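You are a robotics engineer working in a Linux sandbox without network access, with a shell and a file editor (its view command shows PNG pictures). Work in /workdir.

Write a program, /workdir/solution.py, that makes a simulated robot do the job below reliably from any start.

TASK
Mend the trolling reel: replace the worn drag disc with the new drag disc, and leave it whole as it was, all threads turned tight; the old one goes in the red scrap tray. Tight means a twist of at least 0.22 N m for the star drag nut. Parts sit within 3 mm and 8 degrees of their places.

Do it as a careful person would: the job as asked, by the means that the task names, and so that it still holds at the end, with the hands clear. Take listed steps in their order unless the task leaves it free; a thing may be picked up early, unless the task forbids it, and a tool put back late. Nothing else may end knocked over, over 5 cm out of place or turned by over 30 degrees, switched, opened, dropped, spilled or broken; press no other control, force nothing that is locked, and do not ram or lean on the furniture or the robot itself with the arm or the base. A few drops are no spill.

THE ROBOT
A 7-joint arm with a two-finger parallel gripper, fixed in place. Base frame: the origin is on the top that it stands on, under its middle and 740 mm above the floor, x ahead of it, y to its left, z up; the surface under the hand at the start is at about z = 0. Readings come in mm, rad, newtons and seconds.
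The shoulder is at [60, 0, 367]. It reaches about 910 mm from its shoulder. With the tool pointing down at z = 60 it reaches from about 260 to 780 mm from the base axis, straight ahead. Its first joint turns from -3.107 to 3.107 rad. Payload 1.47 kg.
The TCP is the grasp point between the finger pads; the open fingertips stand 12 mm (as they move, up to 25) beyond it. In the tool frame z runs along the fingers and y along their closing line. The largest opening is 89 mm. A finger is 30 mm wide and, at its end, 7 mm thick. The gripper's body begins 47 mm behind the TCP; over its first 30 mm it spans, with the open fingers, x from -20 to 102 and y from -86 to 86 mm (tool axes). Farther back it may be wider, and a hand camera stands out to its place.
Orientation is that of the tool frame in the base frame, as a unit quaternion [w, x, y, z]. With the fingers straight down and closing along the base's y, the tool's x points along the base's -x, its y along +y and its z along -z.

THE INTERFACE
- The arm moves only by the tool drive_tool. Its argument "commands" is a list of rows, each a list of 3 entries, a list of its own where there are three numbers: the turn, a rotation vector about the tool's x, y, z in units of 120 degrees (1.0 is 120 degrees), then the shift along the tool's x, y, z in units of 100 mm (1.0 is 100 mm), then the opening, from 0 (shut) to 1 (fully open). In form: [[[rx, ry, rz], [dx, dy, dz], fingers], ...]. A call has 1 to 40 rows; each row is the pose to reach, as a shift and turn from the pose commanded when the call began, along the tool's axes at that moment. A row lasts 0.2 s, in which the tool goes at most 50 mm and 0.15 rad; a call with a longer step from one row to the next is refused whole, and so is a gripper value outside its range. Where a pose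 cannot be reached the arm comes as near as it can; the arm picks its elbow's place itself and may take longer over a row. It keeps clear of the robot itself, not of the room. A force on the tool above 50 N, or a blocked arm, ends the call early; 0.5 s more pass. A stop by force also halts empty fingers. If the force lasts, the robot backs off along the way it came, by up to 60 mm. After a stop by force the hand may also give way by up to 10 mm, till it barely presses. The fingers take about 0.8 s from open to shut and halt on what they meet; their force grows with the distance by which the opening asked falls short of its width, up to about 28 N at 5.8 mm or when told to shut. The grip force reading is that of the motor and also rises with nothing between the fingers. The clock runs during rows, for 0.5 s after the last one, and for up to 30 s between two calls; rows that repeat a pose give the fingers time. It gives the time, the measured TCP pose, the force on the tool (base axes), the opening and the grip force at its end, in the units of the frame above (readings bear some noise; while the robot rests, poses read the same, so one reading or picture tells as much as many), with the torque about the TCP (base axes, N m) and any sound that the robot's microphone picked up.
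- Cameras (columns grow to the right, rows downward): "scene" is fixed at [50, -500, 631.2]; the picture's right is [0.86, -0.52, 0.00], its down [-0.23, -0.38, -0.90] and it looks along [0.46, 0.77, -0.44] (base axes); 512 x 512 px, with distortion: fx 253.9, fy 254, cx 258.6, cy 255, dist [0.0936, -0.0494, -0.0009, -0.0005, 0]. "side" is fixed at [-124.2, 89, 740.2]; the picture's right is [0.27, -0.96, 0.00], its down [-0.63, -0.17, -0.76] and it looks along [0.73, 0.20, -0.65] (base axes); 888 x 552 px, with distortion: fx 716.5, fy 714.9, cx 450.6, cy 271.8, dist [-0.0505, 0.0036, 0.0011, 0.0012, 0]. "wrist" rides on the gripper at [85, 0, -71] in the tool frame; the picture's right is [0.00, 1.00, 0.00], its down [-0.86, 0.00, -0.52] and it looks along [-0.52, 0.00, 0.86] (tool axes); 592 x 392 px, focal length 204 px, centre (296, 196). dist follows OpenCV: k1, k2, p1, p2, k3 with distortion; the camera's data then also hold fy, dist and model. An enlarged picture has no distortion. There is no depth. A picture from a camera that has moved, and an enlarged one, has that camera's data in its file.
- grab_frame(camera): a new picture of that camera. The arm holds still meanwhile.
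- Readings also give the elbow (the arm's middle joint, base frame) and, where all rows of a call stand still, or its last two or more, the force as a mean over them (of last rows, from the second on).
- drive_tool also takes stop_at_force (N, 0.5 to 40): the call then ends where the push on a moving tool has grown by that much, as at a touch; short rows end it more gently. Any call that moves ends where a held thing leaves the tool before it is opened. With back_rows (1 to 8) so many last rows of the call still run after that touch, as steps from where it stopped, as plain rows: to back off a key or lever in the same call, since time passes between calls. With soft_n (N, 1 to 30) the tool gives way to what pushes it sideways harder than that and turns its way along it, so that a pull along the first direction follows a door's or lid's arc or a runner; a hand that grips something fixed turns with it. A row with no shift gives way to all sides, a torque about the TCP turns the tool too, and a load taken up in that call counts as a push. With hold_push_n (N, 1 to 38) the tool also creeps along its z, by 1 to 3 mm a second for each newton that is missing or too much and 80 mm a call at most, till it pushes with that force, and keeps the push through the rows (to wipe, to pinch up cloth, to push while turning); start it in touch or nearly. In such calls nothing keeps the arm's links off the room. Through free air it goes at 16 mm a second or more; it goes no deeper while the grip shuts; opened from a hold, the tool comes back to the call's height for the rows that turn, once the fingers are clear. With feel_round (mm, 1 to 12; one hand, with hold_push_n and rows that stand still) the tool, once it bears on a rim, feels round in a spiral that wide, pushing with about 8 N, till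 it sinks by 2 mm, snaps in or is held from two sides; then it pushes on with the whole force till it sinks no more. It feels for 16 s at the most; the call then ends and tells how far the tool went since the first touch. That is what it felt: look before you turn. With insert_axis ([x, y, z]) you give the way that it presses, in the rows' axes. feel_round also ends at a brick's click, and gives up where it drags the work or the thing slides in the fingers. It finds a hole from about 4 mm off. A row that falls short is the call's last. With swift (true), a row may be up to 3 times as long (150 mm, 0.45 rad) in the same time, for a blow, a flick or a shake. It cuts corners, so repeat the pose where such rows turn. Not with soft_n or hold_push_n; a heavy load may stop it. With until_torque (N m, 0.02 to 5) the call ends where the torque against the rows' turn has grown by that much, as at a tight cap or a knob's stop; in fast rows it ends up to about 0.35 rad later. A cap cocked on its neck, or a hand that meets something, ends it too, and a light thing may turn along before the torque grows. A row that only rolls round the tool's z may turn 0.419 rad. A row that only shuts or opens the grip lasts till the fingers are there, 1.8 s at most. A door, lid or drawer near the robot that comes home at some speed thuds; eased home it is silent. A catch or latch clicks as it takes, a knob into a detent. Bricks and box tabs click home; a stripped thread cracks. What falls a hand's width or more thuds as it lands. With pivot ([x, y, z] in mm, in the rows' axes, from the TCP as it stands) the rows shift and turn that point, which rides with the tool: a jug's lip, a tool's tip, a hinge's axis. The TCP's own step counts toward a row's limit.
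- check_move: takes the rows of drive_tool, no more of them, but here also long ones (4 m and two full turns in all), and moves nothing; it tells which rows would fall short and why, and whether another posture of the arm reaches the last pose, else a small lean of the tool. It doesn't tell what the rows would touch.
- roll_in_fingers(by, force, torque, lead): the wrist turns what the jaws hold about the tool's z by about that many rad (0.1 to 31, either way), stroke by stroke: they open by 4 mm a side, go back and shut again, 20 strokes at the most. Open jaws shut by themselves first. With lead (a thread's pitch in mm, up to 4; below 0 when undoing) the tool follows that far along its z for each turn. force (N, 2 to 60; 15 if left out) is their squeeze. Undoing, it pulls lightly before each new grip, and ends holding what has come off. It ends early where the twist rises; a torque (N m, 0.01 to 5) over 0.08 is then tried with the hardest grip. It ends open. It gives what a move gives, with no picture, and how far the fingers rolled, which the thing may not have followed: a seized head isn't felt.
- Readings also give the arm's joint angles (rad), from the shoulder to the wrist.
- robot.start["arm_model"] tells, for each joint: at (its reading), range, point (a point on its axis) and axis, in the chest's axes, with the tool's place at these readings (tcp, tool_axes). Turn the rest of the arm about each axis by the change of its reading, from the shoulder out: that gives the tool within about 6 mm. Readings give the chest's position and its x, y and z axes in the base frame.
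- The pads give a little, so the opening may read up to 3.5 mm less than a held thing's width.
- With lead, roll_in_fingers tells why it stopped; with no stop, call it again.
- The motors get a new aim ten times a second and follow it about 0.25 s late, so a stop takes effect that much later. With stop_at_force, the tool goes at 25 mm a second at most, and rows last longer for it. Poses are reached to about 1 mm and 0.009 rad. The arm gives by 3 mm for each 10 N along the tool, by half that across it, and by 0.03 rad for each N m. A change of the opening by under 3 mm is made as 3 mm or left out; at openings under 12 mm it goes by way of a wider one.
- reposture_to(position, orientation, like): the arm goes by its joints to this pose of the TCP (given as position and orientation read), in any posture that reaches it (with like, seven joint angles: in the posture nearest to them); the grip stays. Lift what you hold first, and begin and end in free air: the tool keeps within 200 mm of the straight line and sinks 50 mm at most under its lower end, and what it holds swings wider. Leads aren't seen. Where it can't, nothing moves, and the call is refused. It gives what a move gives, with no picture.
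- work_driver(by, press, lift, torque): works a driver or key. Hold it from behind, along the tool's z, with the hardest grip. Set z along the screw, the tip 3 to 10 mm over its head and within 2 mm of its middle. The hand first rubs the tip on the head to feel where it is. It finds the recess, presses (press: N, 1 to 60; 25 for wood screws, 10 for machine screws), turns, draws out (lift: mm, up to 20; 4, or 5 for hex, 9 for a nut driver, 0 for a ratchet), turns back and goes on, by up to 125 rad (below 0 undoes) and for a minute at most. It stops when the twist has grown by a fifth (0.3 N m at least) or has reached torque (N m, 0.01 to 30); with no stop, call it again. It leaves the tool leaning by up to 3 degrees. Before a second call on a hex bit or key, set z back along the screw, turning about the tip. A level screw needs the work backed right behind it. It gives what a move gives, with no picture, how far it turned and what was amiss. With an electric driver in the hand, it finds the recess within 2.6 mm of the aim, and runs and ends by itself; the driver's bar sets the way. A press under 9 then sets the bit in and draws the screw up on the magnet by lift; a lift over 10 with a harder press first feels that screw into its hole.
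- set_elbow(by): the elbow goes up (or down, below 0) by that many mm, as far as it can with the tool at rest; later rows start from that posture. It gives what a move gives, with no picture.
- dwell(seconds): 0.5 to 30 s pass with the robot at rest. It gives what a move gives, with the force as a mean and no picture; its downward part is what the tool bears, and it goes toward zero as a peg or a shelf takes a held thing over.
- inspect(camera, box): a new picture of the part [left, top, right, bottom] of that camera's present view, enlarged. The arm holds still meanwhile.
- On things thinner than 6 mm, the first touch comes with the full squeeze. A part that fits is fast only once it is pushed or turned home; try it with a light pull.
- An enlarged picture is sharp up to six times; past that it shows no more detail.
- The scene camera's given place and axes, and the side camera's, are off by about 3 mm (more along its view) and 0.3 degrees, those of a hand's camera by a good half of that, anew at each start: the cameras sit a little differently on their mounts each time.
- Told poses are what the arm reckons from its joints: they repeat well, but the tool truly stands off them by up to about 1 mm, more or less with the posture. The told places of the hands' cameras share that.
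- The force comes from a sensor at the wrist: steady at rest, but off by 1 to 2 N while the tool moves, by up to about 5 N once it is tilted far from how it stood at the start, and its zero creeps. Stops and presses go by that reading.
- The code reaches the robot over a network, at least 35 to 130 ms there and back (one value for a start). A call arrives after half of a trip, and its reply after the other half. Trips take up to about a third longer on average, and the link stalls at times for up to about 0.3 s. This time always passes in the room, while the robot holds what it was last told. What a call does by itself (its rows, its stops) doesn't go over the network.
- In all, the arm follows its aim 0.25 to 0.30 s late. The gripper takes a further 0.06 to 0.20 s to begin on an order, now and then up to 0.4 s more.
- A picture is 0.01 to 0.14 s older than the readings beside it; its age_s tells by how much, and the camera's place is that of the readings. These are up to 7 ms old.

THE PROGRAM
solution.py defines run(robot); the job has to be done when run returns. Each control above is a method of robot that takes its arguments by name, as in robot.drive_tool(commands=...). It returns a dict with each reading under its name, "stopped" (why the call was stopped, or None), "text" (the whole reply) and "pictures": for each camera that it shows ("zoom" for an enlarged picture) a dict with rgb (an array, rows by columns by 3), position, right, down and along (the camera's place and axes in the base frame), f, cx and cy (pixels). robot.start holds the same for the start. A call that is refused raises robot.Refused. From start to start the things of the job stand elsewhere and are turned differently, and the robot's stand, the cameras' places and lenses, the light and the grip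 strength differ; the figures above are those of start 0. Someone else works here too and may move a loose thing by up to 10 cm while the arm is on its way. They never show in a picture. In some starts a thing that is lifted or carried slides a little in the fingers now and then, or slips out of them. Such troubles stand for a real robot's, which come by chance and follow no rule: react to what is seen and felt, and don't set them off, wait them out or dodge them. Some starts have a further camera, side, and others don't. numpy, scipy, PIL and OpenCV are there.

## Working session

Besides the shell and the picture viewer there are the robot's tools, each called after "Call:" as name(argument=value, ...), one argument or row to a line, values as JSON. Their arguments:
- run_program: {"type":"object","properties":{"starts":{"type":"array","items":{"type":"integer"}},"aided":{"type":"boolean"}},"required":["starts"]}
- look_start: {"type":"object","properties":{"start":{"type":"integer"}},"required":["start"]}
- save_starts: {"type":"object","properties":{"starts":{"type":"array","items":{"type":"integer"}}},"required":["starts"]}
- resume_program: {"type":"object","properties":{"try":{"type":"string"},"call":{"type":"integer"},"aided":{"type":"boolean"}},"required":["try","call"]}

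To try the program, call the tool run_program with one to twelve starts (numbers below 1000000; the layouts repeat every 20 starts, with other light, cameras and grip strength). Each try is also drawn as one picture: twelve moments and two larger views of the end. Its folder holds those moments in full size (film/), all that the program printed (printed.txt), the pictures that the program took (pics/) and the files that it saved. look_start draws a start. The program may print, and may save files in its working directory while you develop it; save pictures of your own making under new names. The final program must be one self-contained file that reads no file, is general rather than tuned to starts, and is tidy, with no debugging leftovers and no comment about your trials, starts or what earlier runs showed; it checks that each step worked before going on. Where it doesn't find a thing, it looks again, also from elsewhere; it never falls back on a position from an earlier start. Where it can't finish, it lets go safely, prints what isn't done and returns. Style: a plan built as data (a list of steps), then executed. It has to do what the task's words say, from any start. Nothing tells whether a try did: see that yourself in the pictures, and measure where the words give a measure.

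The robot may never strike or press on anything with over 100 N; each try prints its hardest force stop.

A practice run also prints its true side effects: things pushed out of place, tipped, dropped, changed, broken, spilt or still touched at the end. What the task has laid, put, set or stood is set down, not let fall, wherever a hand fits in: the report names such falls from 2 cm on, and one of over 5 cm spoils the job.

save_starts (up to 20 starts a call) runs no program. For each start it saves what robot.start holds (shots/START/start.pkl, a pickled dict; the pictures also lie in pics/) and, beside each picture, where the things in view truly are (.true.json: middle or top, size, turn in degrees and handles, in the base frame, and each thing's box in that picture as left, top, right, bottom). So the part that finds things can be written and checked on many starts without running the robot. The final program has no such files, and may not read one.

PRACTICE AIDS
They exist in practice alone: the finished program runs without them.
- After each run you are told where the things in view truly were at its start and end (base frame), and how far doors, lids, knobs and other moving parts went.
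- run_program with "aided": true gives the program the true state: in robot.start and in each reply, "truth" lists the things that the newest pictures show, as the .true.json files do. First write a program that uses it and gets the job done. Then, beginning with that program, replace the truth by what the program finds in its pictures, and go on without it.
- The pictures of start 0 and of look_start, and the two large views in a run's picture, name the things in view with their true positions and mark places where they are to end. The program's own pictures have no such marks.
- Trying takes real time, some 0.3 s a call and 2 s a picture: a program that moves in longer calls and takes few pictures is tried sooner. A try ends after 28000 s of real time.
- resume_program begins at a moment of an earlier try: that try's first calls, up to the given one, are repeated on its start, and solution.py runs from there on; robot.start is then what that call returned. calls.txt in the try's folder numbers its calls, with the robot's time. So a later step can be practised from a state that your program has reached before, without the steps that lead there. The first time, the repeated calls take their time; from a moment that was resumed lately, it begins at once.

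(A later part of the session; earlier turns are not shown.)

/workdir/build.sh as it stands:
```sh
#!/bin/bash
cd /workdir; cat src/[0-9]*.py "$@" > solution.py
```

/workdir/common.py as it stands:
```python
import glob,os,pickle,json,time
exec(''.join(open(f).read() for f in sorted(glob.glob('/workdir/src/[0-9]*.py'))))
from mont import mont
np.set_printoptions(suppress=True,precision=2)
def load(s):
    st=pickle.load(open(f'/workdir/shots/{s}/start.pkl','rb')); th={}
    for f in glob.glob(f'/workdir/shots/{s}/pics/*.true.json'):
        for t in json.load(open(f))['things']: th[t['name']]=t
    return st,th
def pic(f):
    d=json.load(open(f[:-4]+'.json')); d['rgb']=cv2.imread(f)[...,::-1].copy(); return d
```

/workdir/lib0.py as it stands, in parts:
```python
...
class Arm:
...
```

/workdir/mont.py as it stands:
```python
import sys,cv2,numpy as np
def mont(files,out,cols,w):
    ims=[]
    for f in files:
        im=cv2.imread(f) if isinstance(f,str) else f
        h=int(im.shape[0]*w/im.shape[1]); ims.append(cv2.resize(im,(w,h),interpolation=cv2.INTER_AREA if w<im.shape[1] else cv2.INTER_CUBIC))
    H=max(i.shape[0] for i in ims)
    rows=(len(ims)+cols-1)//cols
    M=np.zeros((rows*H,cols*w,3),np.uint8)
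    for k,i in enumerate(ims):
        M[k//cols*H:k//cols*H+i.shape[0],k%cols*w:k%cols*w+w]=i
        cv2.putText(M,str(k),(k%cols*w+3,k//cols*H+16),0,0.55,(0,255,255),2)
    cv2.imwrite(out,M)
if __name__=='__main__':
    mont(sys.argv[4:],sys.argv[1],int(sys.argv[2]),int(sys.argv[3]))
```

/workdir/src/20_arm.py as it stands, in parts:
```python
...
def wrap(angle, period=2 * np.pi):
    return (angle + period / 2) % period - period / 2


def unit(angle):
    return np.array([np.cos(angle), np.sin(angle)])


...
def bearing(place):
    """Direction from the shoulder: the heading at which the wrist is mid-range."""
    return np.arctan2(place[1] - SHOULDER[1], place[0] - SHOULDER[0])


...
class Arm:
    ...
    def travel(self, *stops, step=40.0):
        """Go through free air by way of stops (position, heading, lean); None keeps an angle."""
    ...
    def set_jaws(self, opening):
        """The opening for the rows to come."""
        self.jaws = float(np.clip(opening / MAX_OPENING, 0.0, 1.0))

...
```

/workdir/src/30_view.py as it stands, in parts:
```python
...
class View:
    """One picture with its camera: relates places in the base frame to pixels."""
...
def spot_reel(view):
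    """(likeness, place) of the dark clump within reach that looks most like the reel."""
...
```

View /workdir/v/m.png

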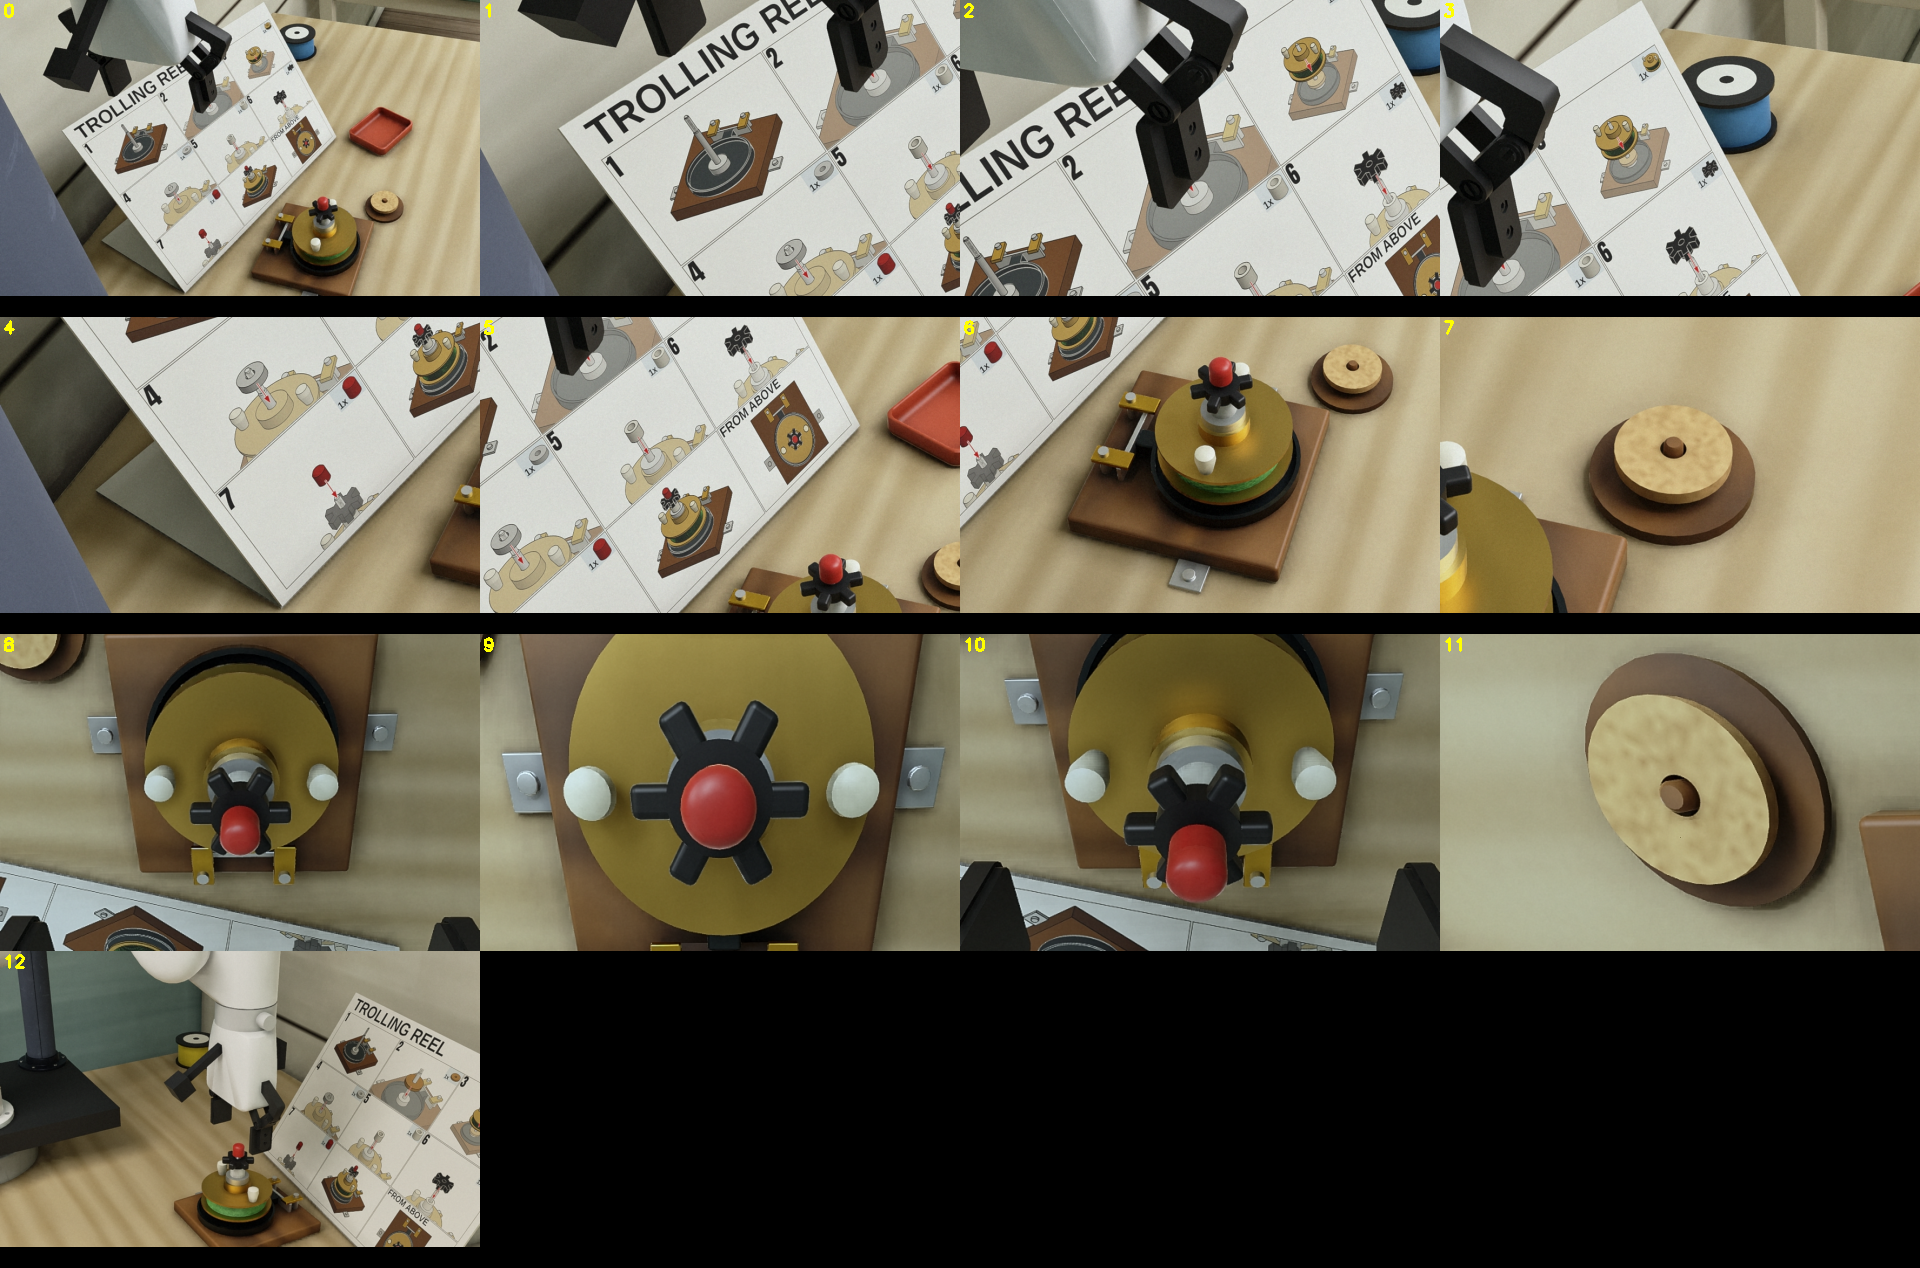

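```bash
cd /workdir; cat > dev_survey.py <<'E'


def run(robot):
    arm = Arm(robot)
    views = [View(p, k == "wrist") for k, p in robot.start["pictures"].items() if k != "side"]
    score, reel = max((spot_reel(v) for v in views), key=lambda s: s[0])
    print("reel", score, reel)
    b = bearing(reel)
    h = arm.heading + wrap(b - bearing(arm.position))
    arm.set_jaws(89)
    side = np.sign(wrap(h - b))
    ok = arm.travel((at(arm.position, 380), None, 0), (at(reel, 380), h, 0))
    print(ok, arm.position, arm.reading["joint angles"], arm.reading["clock"])
    for k in (side, 0, -side):
        ok = arm.travel((at(reel, 380), b + k * 2.094, 0))
        robot.grab_frame(camera="wrist")
        print(ok, arm.position - arm.aim, arm.reading["joint angles"], arm.reading["clock"])
    for k in (-side, 0, side):
        hh = b + k * 2.094
        ok = arm.travel((at(reel - 65 * unit(hh), 210), hh, 0))
        robot.grab_frame(camera="wrist")
        print(ok, arm.position - arm.aim, arm.reading["joint angles"], arm.reading["clock"])
    print(repr(robot.check_move(commands=[[[0, 0, 0], [0, 0, -9], 1]])))
E
./build.sh dev_survey.py
```

```text
(no output)
```

Call:
run_program(
  starts=[0,1,2,3,6,10,14,19],
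)

```text
start 0: the program ran to its end; ended at 24 s after 14 calls; force stops 0; side effects: none; picture: runs/015_start0/film.png
truly, at the start (base frame, mm): new drag disc middle [502.0, 216.0, 17.0], turned -30.0 degrees; reel spool middle [380.0, 285.0, 63.0], turned 0.0 degrees; pressure ring middle [380.0, 285.0, 82.0], turned 0.0 degrees; spacer sleeve middle [380.0, 285.0, 93.0], turned 0.0 degrees; star drag nut middle [380.0, 285.0, 107.0], turned 0.0 degrees; spindle cap middle [380.0, 285.0, 127.0], turned 0.0 degrees; red scrap tray inside top [692.0, 269.0, 4.0], turned -23.0 degrees; leaflet middle [480.0, 503.0, 133.0], turned -16.0 degrees
truly, at the end (base frame, mm): new drag disc middle [502.0, 216.0, 17.0], turned -30.0 degrees; reel spool middle [380.0, 285.0, 63.0], turned 0.0 degrees; pressure ring middle [380.0, 285.0, 82.0], turned 0.0 degrees; spacer sleeve middle [380.0, 285.0, 93.0], turned 0.0 degrees; star drag nut middle [380.0, 285.0, 107.0], turned 0.0 degrees; spindle cap middle [380.0, 285.0, 127.0], turned 0.0 degrees; red scrap tray inside top [692.0, 269.0, 4.0], turned -23.0 degrees; peg stand middle [502.0, 216.0, 12.0], turned -30.0 degrees; leaflet middle [480.0, 503.0, 133.0], turned -16.0 degrees; red scrap tray middle [692.0, 269.0, 11.0], turned -23.0 degrees
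reel 0.7728221791486911 [385. 288.]
True [385.  288.  379.4] [0.799, -0.148, -0.072, 2.051, -0.007, 1.237, -1.997] 3.8
True [-0.3  0.  -0.3] [0.805, -0.148, -0.077, 2.051, -0.009, 1.239, -2.082] 4.8
True [ 0.3   -0.3   -0.225] [0.642, -0.148, 0.077, 2.049, 0.012, 1.237, -0.014] 9.1
True [ 0.15  -0.225 -0.15 ] [0.48, -0.152, 0.229, 2.049, 0.035, 1.239, 2.066] 13.4
True [-0.1986916   0.01532774  0.3       ] [0.632, 0.166, 0.218, 2.206, -0.054, 0.775, 2.255] 15.3
True [-0.11428747  0.00695449 -0.3       ] [0.541, -0.147, 0.187, 2.573, 0.042, 0.714, -0.035] 19.6
True [ 0.26295045 -0.45015374 -0.075     ] [0.45, 0.166, 0.155, 2.203, -0.033, 0.778, -2.189] 23.9
{'stopped': None, 'text': 'would fall short: row 1 (row 1: the arm is stretched; short by 475.0 mm and 0.0 rad; no clear posture reaches the last pose from here)', 'would fall short': 'row 1 (row 1: the arm is stretched; short by 475.0 mm and 0.0 rad; no clear posture reaches the last pose from here)', 'pictures': {}}

start 1: the program ran to its end; ended at 24 s after 14 calls; force stops 0; side effects: none; picture: runs/015_start1/film.png
truly, at the start (base frame, mm): new drag disc middle [536.0, 239.0, 17.0], turned 3.0 degrees; reel spool middle [330.0, 285.0, 63.0], turned 0.0 degrees; pressure ring middle [330.0, 285.0, 82.0], turned 0.0 degrees; spacer sleeve middle [330.0, 285.0, 93.0], turned 0.0 degrees; star drag nut middle [330.0, 285.0, 107.0], turned 0.0 degrees; spindle cap middle [330.0, 285.0, 127.0], turned 0.0 degrees; red scrap tray inside top [667.0, 361.0, 4.0], turned -3.0 degrees; peg stand middle [536.0, 239.0, 12.0], turned 3.0 degrees; leaflet middle [352.0, 506.0, 133.0], turned 1.0 degrees
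truly, at the end (base frame, mm): new drag disc middle [536.0, 239.0, 17.0], turned 3.0 degrees; reel spool middle [330.0, 285.0, 63.0], turned 0.0 degrees; pressure ring middle [330.0, 285.0, 82.0], turned 0.0 degrees; spacer sleeve middle [330.0, 285.0, 93.0], turned 0.0 degrees; star drag nut middle [330.0, 285.0, 107.0], turned 0.0 degrees; spindle cap middle [330.0, 285.0, 127.0], turned 0.0 degrees; red scrap tray inside top [667.0, 361.0, 4.0], turned -3.0 degrees; peg stand middle [536.0, 239.0, 12.0], turned 3.0 degrees; leaflet middle [352.0, 506.0, 133.0], turned 1.0 degrees; red scrap tray middle [667.0, 361.0, 11.0], turned -3.0 degrees
reel 0.7669643861669159 [329. 275.]
True [328.4 275.  379.6] [1.166, -0.337, -0.323, 2.211, -0.11, 1.25, -2.513] 3.1
True [-0.3    0.225 -0.3  ] [1.082, -0.326, -0.246, 2.208, -0.086, 1.251, -2.014] 4.9
True [ 0.15   0.3   -0.225] [0.805, -0.311, -0.007, 2.204, -0.002, 1.251, 0.002] 9.1
True [-0.375 -0.075  0.6  ] [0.527, -0.326, 0.237, 2.206, 0.079, 1.253, 2.026] 13.3
True [-0.27046003  0.30832792  0.15      ] [0.557, 0.021, 0.375, 2.386, -0.014, 0.738, 2.241] 15.2
True [-0.03581767 -0.10046416 -0.15      ] [0.675, -0.321, 0.127, 2.735, 0.059, 0.723, -0.044] 19.4
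True [ 0.55460886 -0.33401219 -0.3       ] [0.749, 0.021, -0.089, 2.388, 0.007, 0.735, -2.234] 23.6
{'stopped': None, 'text': 'would fall short: row 1 (row 1: the arm is stretched; short by 440.0 mm and 0.0 rad; no clear posture reaches the last pose from here)', 'would fall short': 'row 1 (row 1: the arm is stretched; short by 440.0 mm and 0.0 rad; no clear posture reaches the last pose from here)', 'pictures': {}}

start 2: the program ran to its end; ended at 26 s after 14 calls; force stops 0; side effects: none; picture: runs/015_start2/film.png
truly, at the start (base frame, mm): new drag disc middle [274.0, -542.0, 17.0], turned -85.0 degrees; reel spool middle [285.0, -330.0, 63.0], turned -90.0 degrees; pressure ring middle [285.0, -330.0, 82.0], turned -90.0 degrees; spacer sleeve middle [285.0, -330.0, 93.0], turned -90.0 degrees; star drag nut middle [285.0, -330.0, 107.0], turned -90.0 degrees; spindle cap middle [285.0, -330.0, 127.0], turned -90.0 degrees; red scrap tray inside top [214.0, -694.0, 4.0], turned -76.0 degrees
truly, at the end (base frame, mm): new drag disc middle [274.0, -542.0, 17.0], turned -85.0 degrees; reel spool middle [285.0, -330.0, 63.0], turned -90.0 degrees; pressure ring middle [285.0, -330.0, 82.0], turned -90.0 degrees; spacer sleeve middle [285.0, -330.0, 93.0], turned -90.0 degrees; star drag nut middle [285.0, -330.0, 107.0], turned -90.0 degrees; spindle cap middle [285.0, -330.0, 127.0], turned -90.0 degrees; red scrap tray inside top [214.0, -694.0, 4.0], turned -76.0 degrees; leaflet middle [507.0, -312.0, 133.0], turned -79.0 degrees; peg stand middle [274.0, -542.0, 12.0], turned -85.0 degrees; red scrap tray middle [214.0, -694.0, 11.0], turned -76.0 degrees
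reel 0.7306240140400666 [ 280. -327.]
True [ 279.8 -326.1  379.9] [-1.372, -0.305, 0.351, 2.18, 0.105, 1.251, 1.176] 5.3
True [-0.45   0.15  -0.525] [-1.504, -0.318, 0.463, 2.176, 0.145, 1.257, 1.967] 7.5
True [ 0.    -0.15  -0.375] [-1.192, -0.288, 0.19, 2.18, 0.056, 1.243, -0.054] 11.7
True [-0.075  0.    -0.075] [-0.974, -0.283, -0.005, 2.18, 0.0, 1.244, -2.094] 15.9
True [-0.31011214  0.13234471  0.075     ] [-0.997, 0.045, -0.113, 2.356, 0.012, 0.742, -2.232] 17.7
True [-0.23733798  0.12708873  0.15      ] [-1.079, -0.288, 0.101, 2.705, 0.049, 0.719, -0.04] 22.0
True [0.04107489 0.08788338 0.        ] [-1.117, 0.049, 0.272, 2.354, -0.023, 0.742, 2.244] 26.2
{'stopped': None, 'text': 'would fall short: row 1 (row 1: the arm is stretched; short by 446.0 mm and 0.0 rad; no clear posture reaches the last pose from here)', 'would fall short': 'row 1 (row 1: the arm is stretched; short by 446.0 mm and 0.0 rad; no clear posture reaches the last pose from here)', 'pictures': {}}

start 3: the program ran to its end; ended at 25 s after 14 calls; force stops 0; side effects: none; picture: runs/015_start3/film.png
truly, at the start (base frame, mm): new drag disc middle [230.0, -495.0, 17.0], turned -106.0 degrees; reel spool middle [285.0, -330.0, 63.0], turned -90.0 degrees; pressure ring middle [285.0, -330.0, 82.0], turned -90.0 degrees; spacer sleeve middle [285.0, -330.0, 93.0], turned -90.0 degrees; star drag nut middle [285.0, -330.0, 107.0], turned -90.0 degrees; spindle cap middle [285.0, -330.0, 127.0], turned -90.0 degrees; red scrap tray inside top [267.0, -670.0, 4.0], turned -69.0 degrees; leaflet middle [543.0, -305.0, 133.0], turned -93.0 degrees; peg stand middle [230.0, -495.0, 12.0], turned -106.0 degrees
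truly, at the end (base frame, mm): new drag disc middle [230.0, -495.0, 17.0], turned -106.0 degrees; reel spool middle [285.0, -330.0, 63.0], turned -90.0 degrees; pressure ring middle [285.0, -330.0, 82.0], turned -90.0 degrees; spacer sleeve middle [285.0, -330.0, 93.0], turned -90.0 degrees; star drag nut middle [285.0, -330.0, 107.0], turned -90.0 degrees; spindle cap middle [285.0, -330.0, 127.0], turned -90.0 degrees; red scrap tray inside top [267.0, -670.0, 4.0], turned -69.0 degrees; leaflet middle [543.0, -305.0, 133.0], turned -93.0 degrees; peg stand middle [230.0, -495.0, 12.0], turned -106.0 degrees; red scrap tray middle [267.0, -670.0, 11.0], turned -69.0 degrees
reel 0.699624841860417 [ 282. -330.]
True [ 281.6 -330.1  379.8] [-1.077, -0.271, 0.086, 2.168, 0.026, 1.244, 2.459] 4.4
True [ 0.3    0.075 -0.6  ] [-1.025, -0.267, 0.04, 2.166, 0.014, 1.244, 2.08] 6.0
True [0.3   0.3   0.075] [-0.75, -0.276, -0.202, 2.168, -0.056, 1.246, 0.052] 10.3
True [-0.225  0.15   0.075] [-0.515, -0.3, -0.412, 2.168, -0.122, 1.25, -1.984] 14.6
True [-0.45843627 -0.16847599 -0.225     ] [-0.55, 0.066, -0.56, 2.344, 0.051, 0.742, -2.26] 16.6
True [-0.01388625  0.42604713 -0.225     ] [-0.658, -0.283, -0.332, 2.69, -0.136, 0.726, 0.108] 20.9
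True [ 0.26594623 -0.36025503  0.225     ] [-0.681, 0.058, -0.166, 2.339, 0.012, 0.744, 2.217] 25.1
{'stopped': None, 'text': 'would fall short: row 1 (row 1: the arm is stretched; short by 447.0 mm and 0.0 rad; no clear posture reaches the last pose from here)', 'would fall short': 'row 1 (row 1: the arm is stretched; short by 447.0 mm and 0.0 rad; no clear posture reaches the last pose from here)', 'pictures': {}}

start 6: the program ran to its end; ended at 26 s after 14 calls; force stops 0; side effects: none; picture: runs/015_start6/film.png
truly, at the start (base frame, mm): new drag disc middle [184.0, 627.0, 17.0], turned 58.0 degrees; reel spool middle [102.0, 506.0, 63.0], turned 45.0 degrees; pressure ring middle [102.0, 506.0, 82.0], turned 45.0 degrees; spacer sleeve middle [102.0, 506.0, 93.0], turned 45.0 degrees; star drag nut middle [102.0, 506.0, 107.0], turned 45.0 degrees; spindle cap middle [102.0, 506.0, 127.0], turned 45.0 degrees; red scrap tray inside top [344.0, 558.0, 4.0], turned 38.0 degrees
truly, at the end (base frame, mm): new drag disc middle [184.0, 627.0, 17.0], turned 58.0 degrees; reel spool middle [102.0, 506.0, 63.0], turned 45.0 degrees; pressure ring middle [102.0, 506.0, 82.0], turned 45.0 degrees; spacer sleeve middle [102.0, 506.0, 93.0], turned 45.0 degrees; star drag nut middle [102.0, 506.0, 107.0], turned 45.0 degrees; spindle cap middle [102.0, 506.0, 127.0], turned 45.0 degrees; red scrap tray inside top [344.0, 558.0, 4.0], turned 38.0 degrees; peg stand middle [184.0, 627.0, 12.0], turned 58.0 degrees; red scrap tray middle [344.0, 558.0, 11.0], turned 38.0 degrees; leaflet middle [-112.0, 633.0, 133.0], turned 56.0 degrees
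reel 0.6472279710728286 [101. 505.]
True [101.5 505.7 380.7] [0.988, 0.11, 0.529, 1.773, -0.056, 1.271, -2.354] 4.4
True [0.525 0.375 0.375] [1.0, 0.112, 0.518, 1.77, -0.059, 1.276, -2.049] 5.9
True [-0.15 -0.3  -0.3 ] [1.07, 0.106, 0.442, 1.773, -0.044, 1.274, 0.035] 10.3
True [-0.15   0.675 -0.15 ] [1.138, 0.106, 0.374, 1.768, -0.042, 1.274, 2.128] 14.6
True [-0.08124464 -0.09563085 -0.15      ] [1.297, 0.393, 0.328, 1.904, -0.162, 0.873, 2.313] 16.6
True [ 0.26994059  0.06512187 -0.225     ] [0.88, 0.098, 0.614, 2.314, -0.084, 0.747, 0.065] 21.0
True [ 0.33900403  0.2887648  -0.375     ] [0.709, 0.497, 0.759, 1.887, -0.422, 0.927, -1.911] 25.4
{'stopped': None, 'text': 'would fall short: row 1 (row 1: the arm is stretched; short by 539.0 mm and 0.0 rad; no clear posture reaches the last pose from here)', 'would fall short': 'row 1 (row 1: the arm is stretched; short by 539.0 mm and 0.0 rad; no clear posture reaches the last pose from here)', 'pictures': {}}

start 10: the program ran to its end; ended at 26 s after 14 calls; force stops 0; side effects: none; picture: runs/015_start10/film.png
truly, at the start (base frame, mm): new drag disc middle [312.0, 344.0, 17.0], turned -107.0 degrees; reel spool middle [285.0, 570.0, 63.0], turned -90.0 degrees; pressure ring middle [285.0, 570.0, 82.0], turned -90.0 degrees; spacer sleeve middle [285.0, 570.0, 93.0], turned -90.0 degrees; star drag nut middle [285.0, 570.0, 107.0], turned -90.0 degrees; spindle cap middle [285.0, 570.0, 127.0], turned -90.0 degrees; red scrap tray inside top [403.0, 227.0, 4.0], turned -94.0 degrees
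truly, at the end (base frame, mm): new drag disc middle [312.0, 344.0, 17.0], turned -107.0 degrees; reel spool middle [285.0, 570.0, 63.0], turned -90.0 degrees; pressure ring middle [285.0, 570.0, 82.0], turned -90.0 degrees; spacer sleeve middle [285.0, 570.0, 93.0], turned -90.0 degrees; star drag nut middle [285.0, 570.0, 107.0], turned -90.0 degrees; spindle cap middle [285.0, 570.0, 127.0], turned -90.0 degrees; red scrap tray inside top [403.0, 227.0, 4.0], turned -94.0 degrees; leaflet middle [574.0, 540.0, 133.0], turned -89.0 degrees; peg stand middle [312.0, 344.0, 12.0], turned -107.0 degrees; red scrap tray middle [403.0, 227.0, 11.0], turned -94.0 degrees
reel 0.6149589098765181 [289. 565.]
True [289.2 564.7 379.7] [1.29, 0.496, -0.152, 1.227, 0.073, 1.429, -1.436] 4.8
True [-0.525  0.15   0.15 ] [1.201, 0.485, -0.023, 1.236, 0.012, 1.421, -2.101] 6.8
True [ 0.075 -0.075  0.   ] [1.44, 0.508, -0.372, 1.236, 0.182, 1.429, -0.099] 11.1
True [ 0.3   -0.075 -0.225] [1.63, 0.571, -0.677, 1.222, 0.349, 1.464, 1.904] 15.3
True [ 0.13629893 -0.41175814  0.        ] [1.674, 0.801, -0.593, 1.344, 0.459, 1.134, 1.934] 17.2
True [0.1619117  0.25504415 0.        ] [1.471, 0.394, -0.314, 1.899, 0.155, 0.866, -0.105] 21.5
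True [ 0.01432233  0.18763591 -0.075     ] [1.07, 0.714, 0.04, 1.361, -0.03, 1.066, -2.161] 25.7
{'stopped': None, 'text': 'would fall short: row 1 (row 1: the arm is stretched; short by 676.0 mm and 0.0 rad; no clear posture reaches the last pose from here)', 'would fall short': 'row 1 (row 1: the arm is stretched; short by 676.0 mm and 0.0 rad; no clear posture reaches the last pose from here)', 'pictures': {}}

start 14: the program ran to its end; ended at 37 s after 16 calls; force stops 0; side effects: none; picture: runs/015_start14/film.png
truly, at the start (base frame, mm): new drag disc middle [551.0, -446.0, 17.0], turned -33.0 degrees; reel spool middle [435.0, -315.0, 63.0], turned -45.0 degrees; pressure ring middle [435.0, -315.0, 82.0], turned -45.0 degrees; spacer sleeve middle [435.0, -315.0, 93.0], turned -45.0 degrees; star drag nut middle [435.0, -315.0, 107.0], turned -45.0 degrees; spindle cap middle [435.0, -315.0, 127.0], turned -45.0 degrees; red scrap tray inside top [435.0, -517.0, 4.0], turned -78.0 degrees; leaflet middle [517.0, -77.0, 133.0], turned -39.0 degrees
truly, at the end (base frame, mm): new drag disc middle [551.0, -446.0, 17.0], turned -33.0 degrees; reel spool middle [435.0, -315.0, 63.0], turned -45.0 degrees; pressure ring middle [435.0, -315.0, 82.0], turned -45.0 degrees; spacer sleeve middle [435.0, -315.0, 93.0], turned -45.0 degrees; star drag nut middle [435.0, -315.0, 107.0], turned -45.0 degrees; spindle cap middle [435.0, -315.0, 127.0], turned -45.0 degrees; red scrap tray inside top [435.0, -517.0, 4.0], turned -78.0 degrees; leaflet middle [517.0, -77.0, 133.0], turned -39.0 degrees; peg stand middle [551.0, -446.0, 12.0], turned -33.0 degrees; red scrap tray middle [435.0, -517.0, 11.0], turned -78.0 degrees
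reel 0.7861395013422184 [ 439. -317.]
True [ 438.3 -317.   379.3] [0.311, 0.101, -1.051, 1.829, 0.091, 1.264, 3.049] 15.3
True [-0.3    0.075 -0.3  ] [0.225, 0.087, -0.958, 1.827, 0.075, 1.262, 2.037] 17.9
True [-0.225 -0.225 -0.375] [0.082, 0.075, -0.806, 1.827, 0.056, 1.26, -0.044] 22.1
True [-0.3   -0.075 -0.15 ] [-0.033, 0.066, -0.686, 1.827, 0.045, 1.26, -2.124] 26.4
True [-0.36651874  0.3193705  -0.375     ] [-0.175, 0.426, -0.688, 1.95, 0.342, 0.89, -2.433] 28.2
True [0.11911458 0.14812844 0.075     ] [0.646, 0.194, -1.349, 2.353, 0.271, 0.764, -0.201] 32.5
True [-0.17700273 -0.26390531  0.225     ] [0.456, 0.812, -1.269, 1.894, 0.866, 1.138, 1.635] 36.8
{'stopped': None, 'text': 'would fall short: row 1 (row 1: the arm is stretched; short by 528.0 mm and 0.0 rad; no clear posture reaches the last pose from here)', 'would fall short': 'row 1 (row 1: the arm is stretched; short by 528.0 mm and 0.0 rad; no clear posture reaches the last pose from here)', 'pictures': {}}

start 19: the program ran to its end; ended at 21 s after 15 calls; force stops 0; side effects: none; picture: runs/015_start19/film.png
truly, at the start (base frame, mm): new drag disc middle [425.0, 168.0, 17.0], turned 36.0 degrees; reel spool middle [280.0, 235.0, 63.0], turned 0.0 degrees; pressure ring middle [280.0, 235.0, 82.0], turned 0.0 degrees; spacer sleeve middle [280.0, 235.0, 93.0], turned 0.0 degrees; star drag nut middle [280.0, 235.0, 107.0], turned 0.0 degrees; spindle cap middle [280.0, 235.0, 127.0], turned 0.0 degrees; red scrap tray inside top [644.0, 207.0, 4.0], turned -3.0 degrees; peg stand middle [425.0, 168.0, 12.0], turned 36.0 degrees
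truly, at the end (base frame, mm): new drag disc middle [425.0, 168.0, 17.0], turned 36.0 degrees; reel spool middle [280.0, 235.0, 63.0], turned 0.0 degrees; pressure ring middle [280.0, 235.0, 82.0], turned 0.0 degrees; spacer sleeve middle [280.0, 235.0, 93.0], turned 0.0 degrees; star drag nut middle [280.0, 235.0, 107.0], turned 0.0 degrees; spindle cap middle [280.0, 235.0, 127.0], turned 0.0 degrees; red scrap tray inside top [644.0, 207.0, 4.0], turned -3.0 degrees; leaflet middle [341.0, 455.0, 133.0], turned -1.0 degrees; peg stand middle [425.0, 168.0, 12.0], turned 36.0 degrees
reel 0.5484165590862258 [280. 237.]
True [279.4 236.7 380.1] [-1.089, -1.644, 0.749, 2.232, 1.047, 2.241, 1.773] 5.1
True [-0.075  0.075  0.   ] [-1.082, -1.637, 0.754, 2.231, 1.045, 2.232, 0.942] 7.3
True [ 0.225  0.15  -0.375] [-1.093, -1.649, 0.749, 2.232, 1.052, 2.244, -1.159] 11.6
True [ 0.225 -0.075  0.3  ] [-1.073, -1.63, 0.757, 2.236, 1.045, 2.222, -3.056] 15.5
False [0. 0. 0.] [-1.068, -1.641, 0.773, 2.253, 1.058, 2.211, -3.054] 16.4
False [0. 0. 0.] [-1.021, -2.018, 0.852, 2.538, 1.216, 2.335, -2.058] 19.1
False [0. 0. 0.] [-1.021, -2.023, 0.852, 2.536, 1.222, 2.34, -2.007] 20.9
{'stopped': None, 'text': 'would fall short: row 1 (row 1: the arm is stretched; short by 450.0 mm and 0.0 rad; no clear posture reaches the last pose from here)', 'would fall short': 'row 1 (row 1: the arm is stretched; short by 450.0 mm and 0.0 rad; no clear posture reaches the last pose from here)', 'pictures': {}}
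```

```bash
cd /workdir; cat runs/015_start19/calls.txt | cut -c1-330; cat runs/015_start14/calls.txt | head -5| cut -c1-330; python3 - <<'E'
from common import *
for s in sorted(map(int,os.listdir('shots'))):
    st,th=load(s); print(s,st['position'],st['joint angles'],st['elbow'],th['spindle cap']['centre'][:2], 'b-h %.2f'%wrap(bearing(st['position'])-np.pi))
print([ (j['range']) for j in st['arm_model']['joints']] if 'joints' in st['arm_model'] else st['arm_model'])
E
```

```text
1 5.1 s drive_tool
2 7.3 s drive_tool
3 7.4 s grab_frame
4 11.6 s drive_tool
5 11.7 s grab_frame
6 15.5 s drive_tool
7 15.6 s grab_frame
8 16.4 s drive_tool
9 16.5 s grab_frame
10 19.1 s drive_tool
11 19.2 s grab_frame
12 20.0 s drive_tool
13 20.9 s drive_tool
14 20.9 s grab_frame
15 21.0 s check_move
1 7.1 s drive_tool
2 12.5 s drive_tool
3 15.3 s drive_tool
4 17.9 s drive_tool
5 17.9 s grab_frame
0 [242.9, 397.1, 415.1] [1.014, -0.145, 0.115, 1.944, 0.017, 1.34, -2.018] [59.9, 11.0, 664.1] [380.0, 285.0] b-h -2.00
1 [413.3, 207.6, 370.6] [1.059, -0.255, -0.48, 2.149, -0.122, 1.223, -2.503] [67.1, -36.9, 662.0] [330.0, 285.0] b-h -2.61
2 [-96.0, -497.0, 348.9] [-1.833, 0.159, -0.045, 1.784, 0.009, 1.201, 1.262] [32.0, -94.1, 647.9] [285.0, -330.0] b-h 1.27
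3 [360.0, -232.3, 320.2] [-0.932, -0.304, 0.253, 2.361, 0.086, 1.075, 2.412] [46.9, 38.8, 662.0] [285.0, -330.0] b-h 2.48
4 [459.1, -57.1, 320.4] [-1.667, -0.908, 1.192, 2.217, 0.831, 1.433, 2.321] [129.0, 212.9, 562.9] [330.0, 185.0] b-h 3.00
5 [389.6, 86.1, 381.2] [1.206, -0.679, -0.731, 2.307, -0.44, 1.393, -2.463] [38.1, -156.1, 620.1] [380.0, 285.0] b-h -2.89
6 [377.5, 295.5, 418.3] [0.621, -0.157, 0.117, 1.948, 0.019, 1.349, -2.41] [61.0, 7.9, 665.3] [102.0, 506.0] b-h -2.39
7 [253.1, 287.9, 337.0] [0.843, -0.429, 0.12, 2.424, 0.056, 1.143, -2.211] [5.9, -50.9, 655.1] [330.0, 285.0] b-h -2.16
8 [474.8, 244.5, 410.9] [0.428, 0.005, 0.105, 1.792, 0.0, 1.342, -2.608] [106.9, 27.0, 659.9] [330.0, 185.0] b-h -2.61
9 [283.7, 311.6, 320.5] [0.805, -0.281, 0.133, 2.347, 0.042, 1.073, -2.229] [33.0, -18.1, 663.0] [330.0, 235.0] b-h -2.19
10 [-20.3, 451.9, 342.5] [1.648, -0.045, 0.098, 2.047, 0.003, 1.138, -1.398] [52.0, 38.0, 661.8] [285.0, 570.0] b-h -1.39
11 [401.8, 351.4, 392.6] [0.674, 0.038, 0.129, 1.806, -0.005, 1.297, -2.337] [104.9, 44.9, 658.0] [330.0, 285.0] b-h -2.34
12 [381.4, 89.4, 393.6] [1.117, -0.656, -0.641, 2.299, -0.379, 1.407, -2.494] [24.1, -143.9, 625.0] [330.0, 285.0] b-h -2.87
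13 [253.5, 376.6, 356.9] [0.977, -0.173, 0.112, 2.14, 0.021, 1.175, -2.063] [56.1, 4.1, 665.0] [330.0, 235.0] b-h -2.05
14 [497.0, -8.9, 356.8] [1.541, -0.695, -1.25, 2.049, -0.665, 1.396, -2.627] [105.1, -176.2, 603.2] [435.0, -315.0] b-h 3.12
15 [344.2, 317.4, 416.6] [0.73, -0.183, 0.101, 1.979, 0.019, 1.344, -2.318] [55.1, 2.8, 664.8] [280.0, 285.0] b-h -2.30
16 [372.4, 119.3, 386.1] [1.176, -0.635, -0.628, 2.316, -0.361, 1.379, -2.421] [34.9, -140.9, 628.0] [330.0, 285.0] b-h -2.78
17 [371.3, 126.7, 389.6] [1.19, -0.63, -0.62, 2.306, -0.356, 1.382, -2.403] [37.0, -139.9, 629.2] [330.0, 285.0] b-h -2.76
18 [385.6, 68.0, 371.6] [1.265, -0.784, -0.794, 2.344, -0.534, 1.429, -2.416] [41.0, -184.1, 600.7] [380.0, 285.0] b-h -2.94
19 [455.0, -85.3, 332.0] [-1.759, -0.939, 1.169, 2.189, 0.841, 1.485, 2.234] [150.0, 211.1, 557.1] [280.0, 235.0] b-h 2.93
120 [321.5, 370.4, 376.5] [0.84, -0.082, 0.112, 1.988, 0.01, 1.236, -2.194] [73.8, 24.9, 662.9] [380.0, 285.0] b-h -2.19
121 [269.2, 336.9, 348.8] [0.911, -0.26, 0.096, 2.246, 0.026, 1.154, -2.15] [41.1, -16.1, 664.0] [330.0, 285.0] b-h -2.13
122 [470.6, -210.6, 365.3] [-0.527, -0.049, 0.052, 1.986, 0.003, 1.204, 2.665] [93.9, -17.0, 662.0] [285.0, -330.0] b-h 2.67
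123 [190.4, -357.0, 391.8] [-1.311, -0.335, 0.077, 2.192, 0.028, 1.285, 1.895] [52.1, 46.0, 661.1] [285.0, -330.0] b-h 1.92
124 [461.2, 33.1, 381.7] [1.548, -0.791, -1.084, 2.096, -0.681, 1.508, -2.464] [102.0, -191.9, 590.0] [330.0, 185.0] b-h -3.06
125 [366.6, 131.7, 419.1] [1.169, -0.614, -0.564, 2.229, -0.316, 1.457, -2.414] [34.0, -132.9, 632.0] [380.0, 285.0] b-h -2.74
126 [443.7, 297.2, 327.2] [0.522, 0.054, 0.14, 1.977, -0.009, 1.112, -2.475] [115.2, 39.8, 657.0] [102.0, 506.0] b-h -2.48
127 [203.8, 320.6, 322.8] [0.984, -0.4, 0.15, 2.442, 0.065, 1.098, -2.049] [17.0, -51.1, 656.9] [330.0, 285.0] b-h -1.99
128 [444.3, -173.7, 390.9] [-1.052, -0.23, 0.567, 2.058, 0.129, 1.283, 2.611] [73.2, 35.0, 662.1] [330.0, 185.0] b-h 2.72
129 [363.3, 391.6, 418.4] [0.792, 0.054, 0.124, 1.716, -0.007, 1.372, -2.224] [102.9, 52.8, 656.8] [330.0, 235.0] b-h -2.23
130 [51.7, 466.2, 313.4] [1.478, 0.003, 0.112, 2.079, 0.0, 1.059, -1.553] [59.0, 53.3, 660.1] [285.0, 570.0] b-h -1.55
131 [89.5, 523.5, 390.7] [1.429, 0.155, 0.094, 1.669, -0.014, 1.318, -1.616] [69.2, 97.2, 648.0] [330.0, 285.0] b-h -1.63
132 [280.6, 385.2, 418.6] [0.942, -0.122, 0.101, 1.911, 0.012, 1.351, -2.101] [65.0, 16.0, 664.0] [330.0, 285.0] b-h -2.09
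133 [450.5, -105.4, 389.9] [-1.763, -0.817, 1.08, 2.066, 0.698, 1.548, 2.269] [143.1, 184.0, 586.2] [330.0, 235.0] b-h 2.88
134 [415.9, -282.3, 402.2] [-0.222, -0.093, -0.429, 1.92, -0.04, 1.307, 2.508] [75.0, -26.1, 663.0] [435.0, -315.0] b-h 2.47
135 [375.6, 111.4, 384.6] [1.168, -0.644, -0.641, 2.321, -0.374, 1.377, -2.436] [33.0, -143.0, 627.2] [280.0, 285.0] b-h -2.80
136 [375.2, 146.0, 419.3] [1.176, -0.557, -0.565, 2.197, -0.29, 1.433, -2.419] [41.1, -119.1, 638.9] [330.0, 285.0] b-h -2.71
137 [467.3, -45.4, 344.9] [1.443, -0.902, -1.164, 2.147, -0.81, 1.494, -2.581] [79.9, -222.1, 565.0] [330.0, 285.0] b-h 3.03
138 [199.7, 352.8, 416.6] [1.077, -0.339, 0.098, 2.122, 0.033, 1.358, -1.981] [32.9, -40.2, 661.1] [380.0, 285.0] b-h -1.95
139 [336.7, 150.4, 393.1] [1.019, -0.623, -0.398, 2.358, -0.234, 1.374, -2.403] [8.0, -122.9, 633.0] [280.0, 235.0] b-h -2.64
{'at': [1.01892, -0.62343, -0.39776, 2.35881, -0.23335, 1.37323, -2.40262], 'range': [[-3.05433, 3.05433], [-2.02458, 2.05949], [-3.05433, 3.05433], [-0.05236, 3.15905], [-3.05433, 3.05433], [-1.65806, 3.10669], [-3.05433, 3.05433]], 'point': [[60.0, 0.0, 0.0], [60.0, 0.0, 0.0], [-29.7, -145.7, 237.9], [8.2, -122.9, 266.2], [280.0, 99.5, 273.0], [280.0, 99.5, 273.0], [336.3, 150.5, 176.0]], 'axis': [[0.0, 0.0, 1.0], [-0.8515, 0.5243, 0.0], [-0.3061, -0.4972, 0.8119], [-0.6202, 0.7511, 0.2261], [0.7264, 0.6588, -0.1959], [-0.6719, 0.7407, -0.0006], [0.0007, -0.0002, -1.0]], 'slides': [False, False, False, False, False, False, False], 'tcp': [336.4, 150.5, 26.2], 'tool_axes': [[-1.0, 0.0022, -0.0007], [0.0022, 1.0, -0.0002], [0.0007, -0.0002, -1.0]]}
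```

View /workdir/runs/015_start19/film.png

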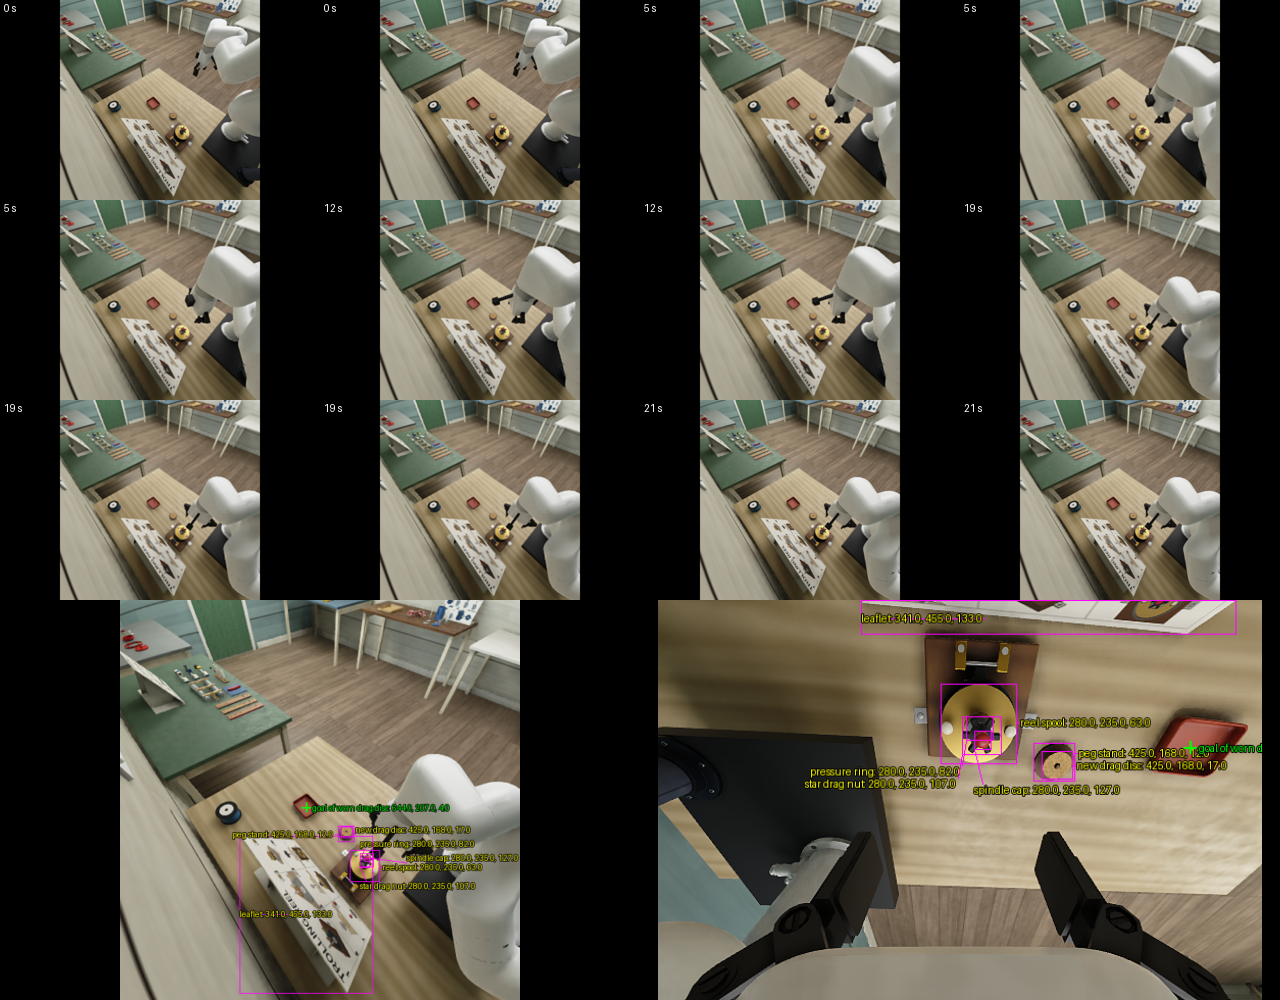

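```bash
cd /workdir; cat > dev_survey.py <<'E'


def swing(arm):
    return (np.array(arm.reading["elbow"][:2]) - SHOULDER) @ unit(bearing(arm.position) + np.pi / 2)


def run(robot):
    arm = Arm(robot)
    def show(tag):
        print(tag, (arm.position - arm.aim).round(1), arm.reading["joint angles"], arm.reading["clock"], "swing %.0f" % swing(arm), arm.reading["elbow"][2], arm.reading["stopped"])
    views = [View(p, k == "wrist") for k, p in robot.start["pictures"].items() if k != "side"]
    score, reel = max((spot_reel(v) for v in views), key=lambda s: s[0])
    b = bearing(reel)
    rel = np.clip(arm.heading - bearing(arm.position), -2, 2)
    arm.set_jaws(89)
    side = np.sign(rel)
    show("start")
    arm.travel((at(arm.position, 380), None, 0), (at(reel, 380), b + rel, 0))
    show("over")
    arm.travel((at(reel, 380), b, 0))
    show("rolled")
    try:
        arm.reading = robot.set_elbow(by=200)
        print([l for l in arm.reading["text"].split("\n") if "elbow" in l])
    except robot.Refused as e:
        print("refused", e)
    show("elbow")
    for k in (0, 1, -1):
        ok = arm.travel((at(reel, 380), b + k * 2.094, 0))
        robot.grab_frame(camera="wrist")
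        show(ok)
    for k in (-1, 0, 1):
        hh = b + k * 2.094
        ok = arm.travel((at(reel - 65 * unit(hh), 210), hh, 0))
        robot.grab_frame(camera="wrist")
        show(ok)
E
./build.sh dev_survey.py
```

```text
(no output)
```

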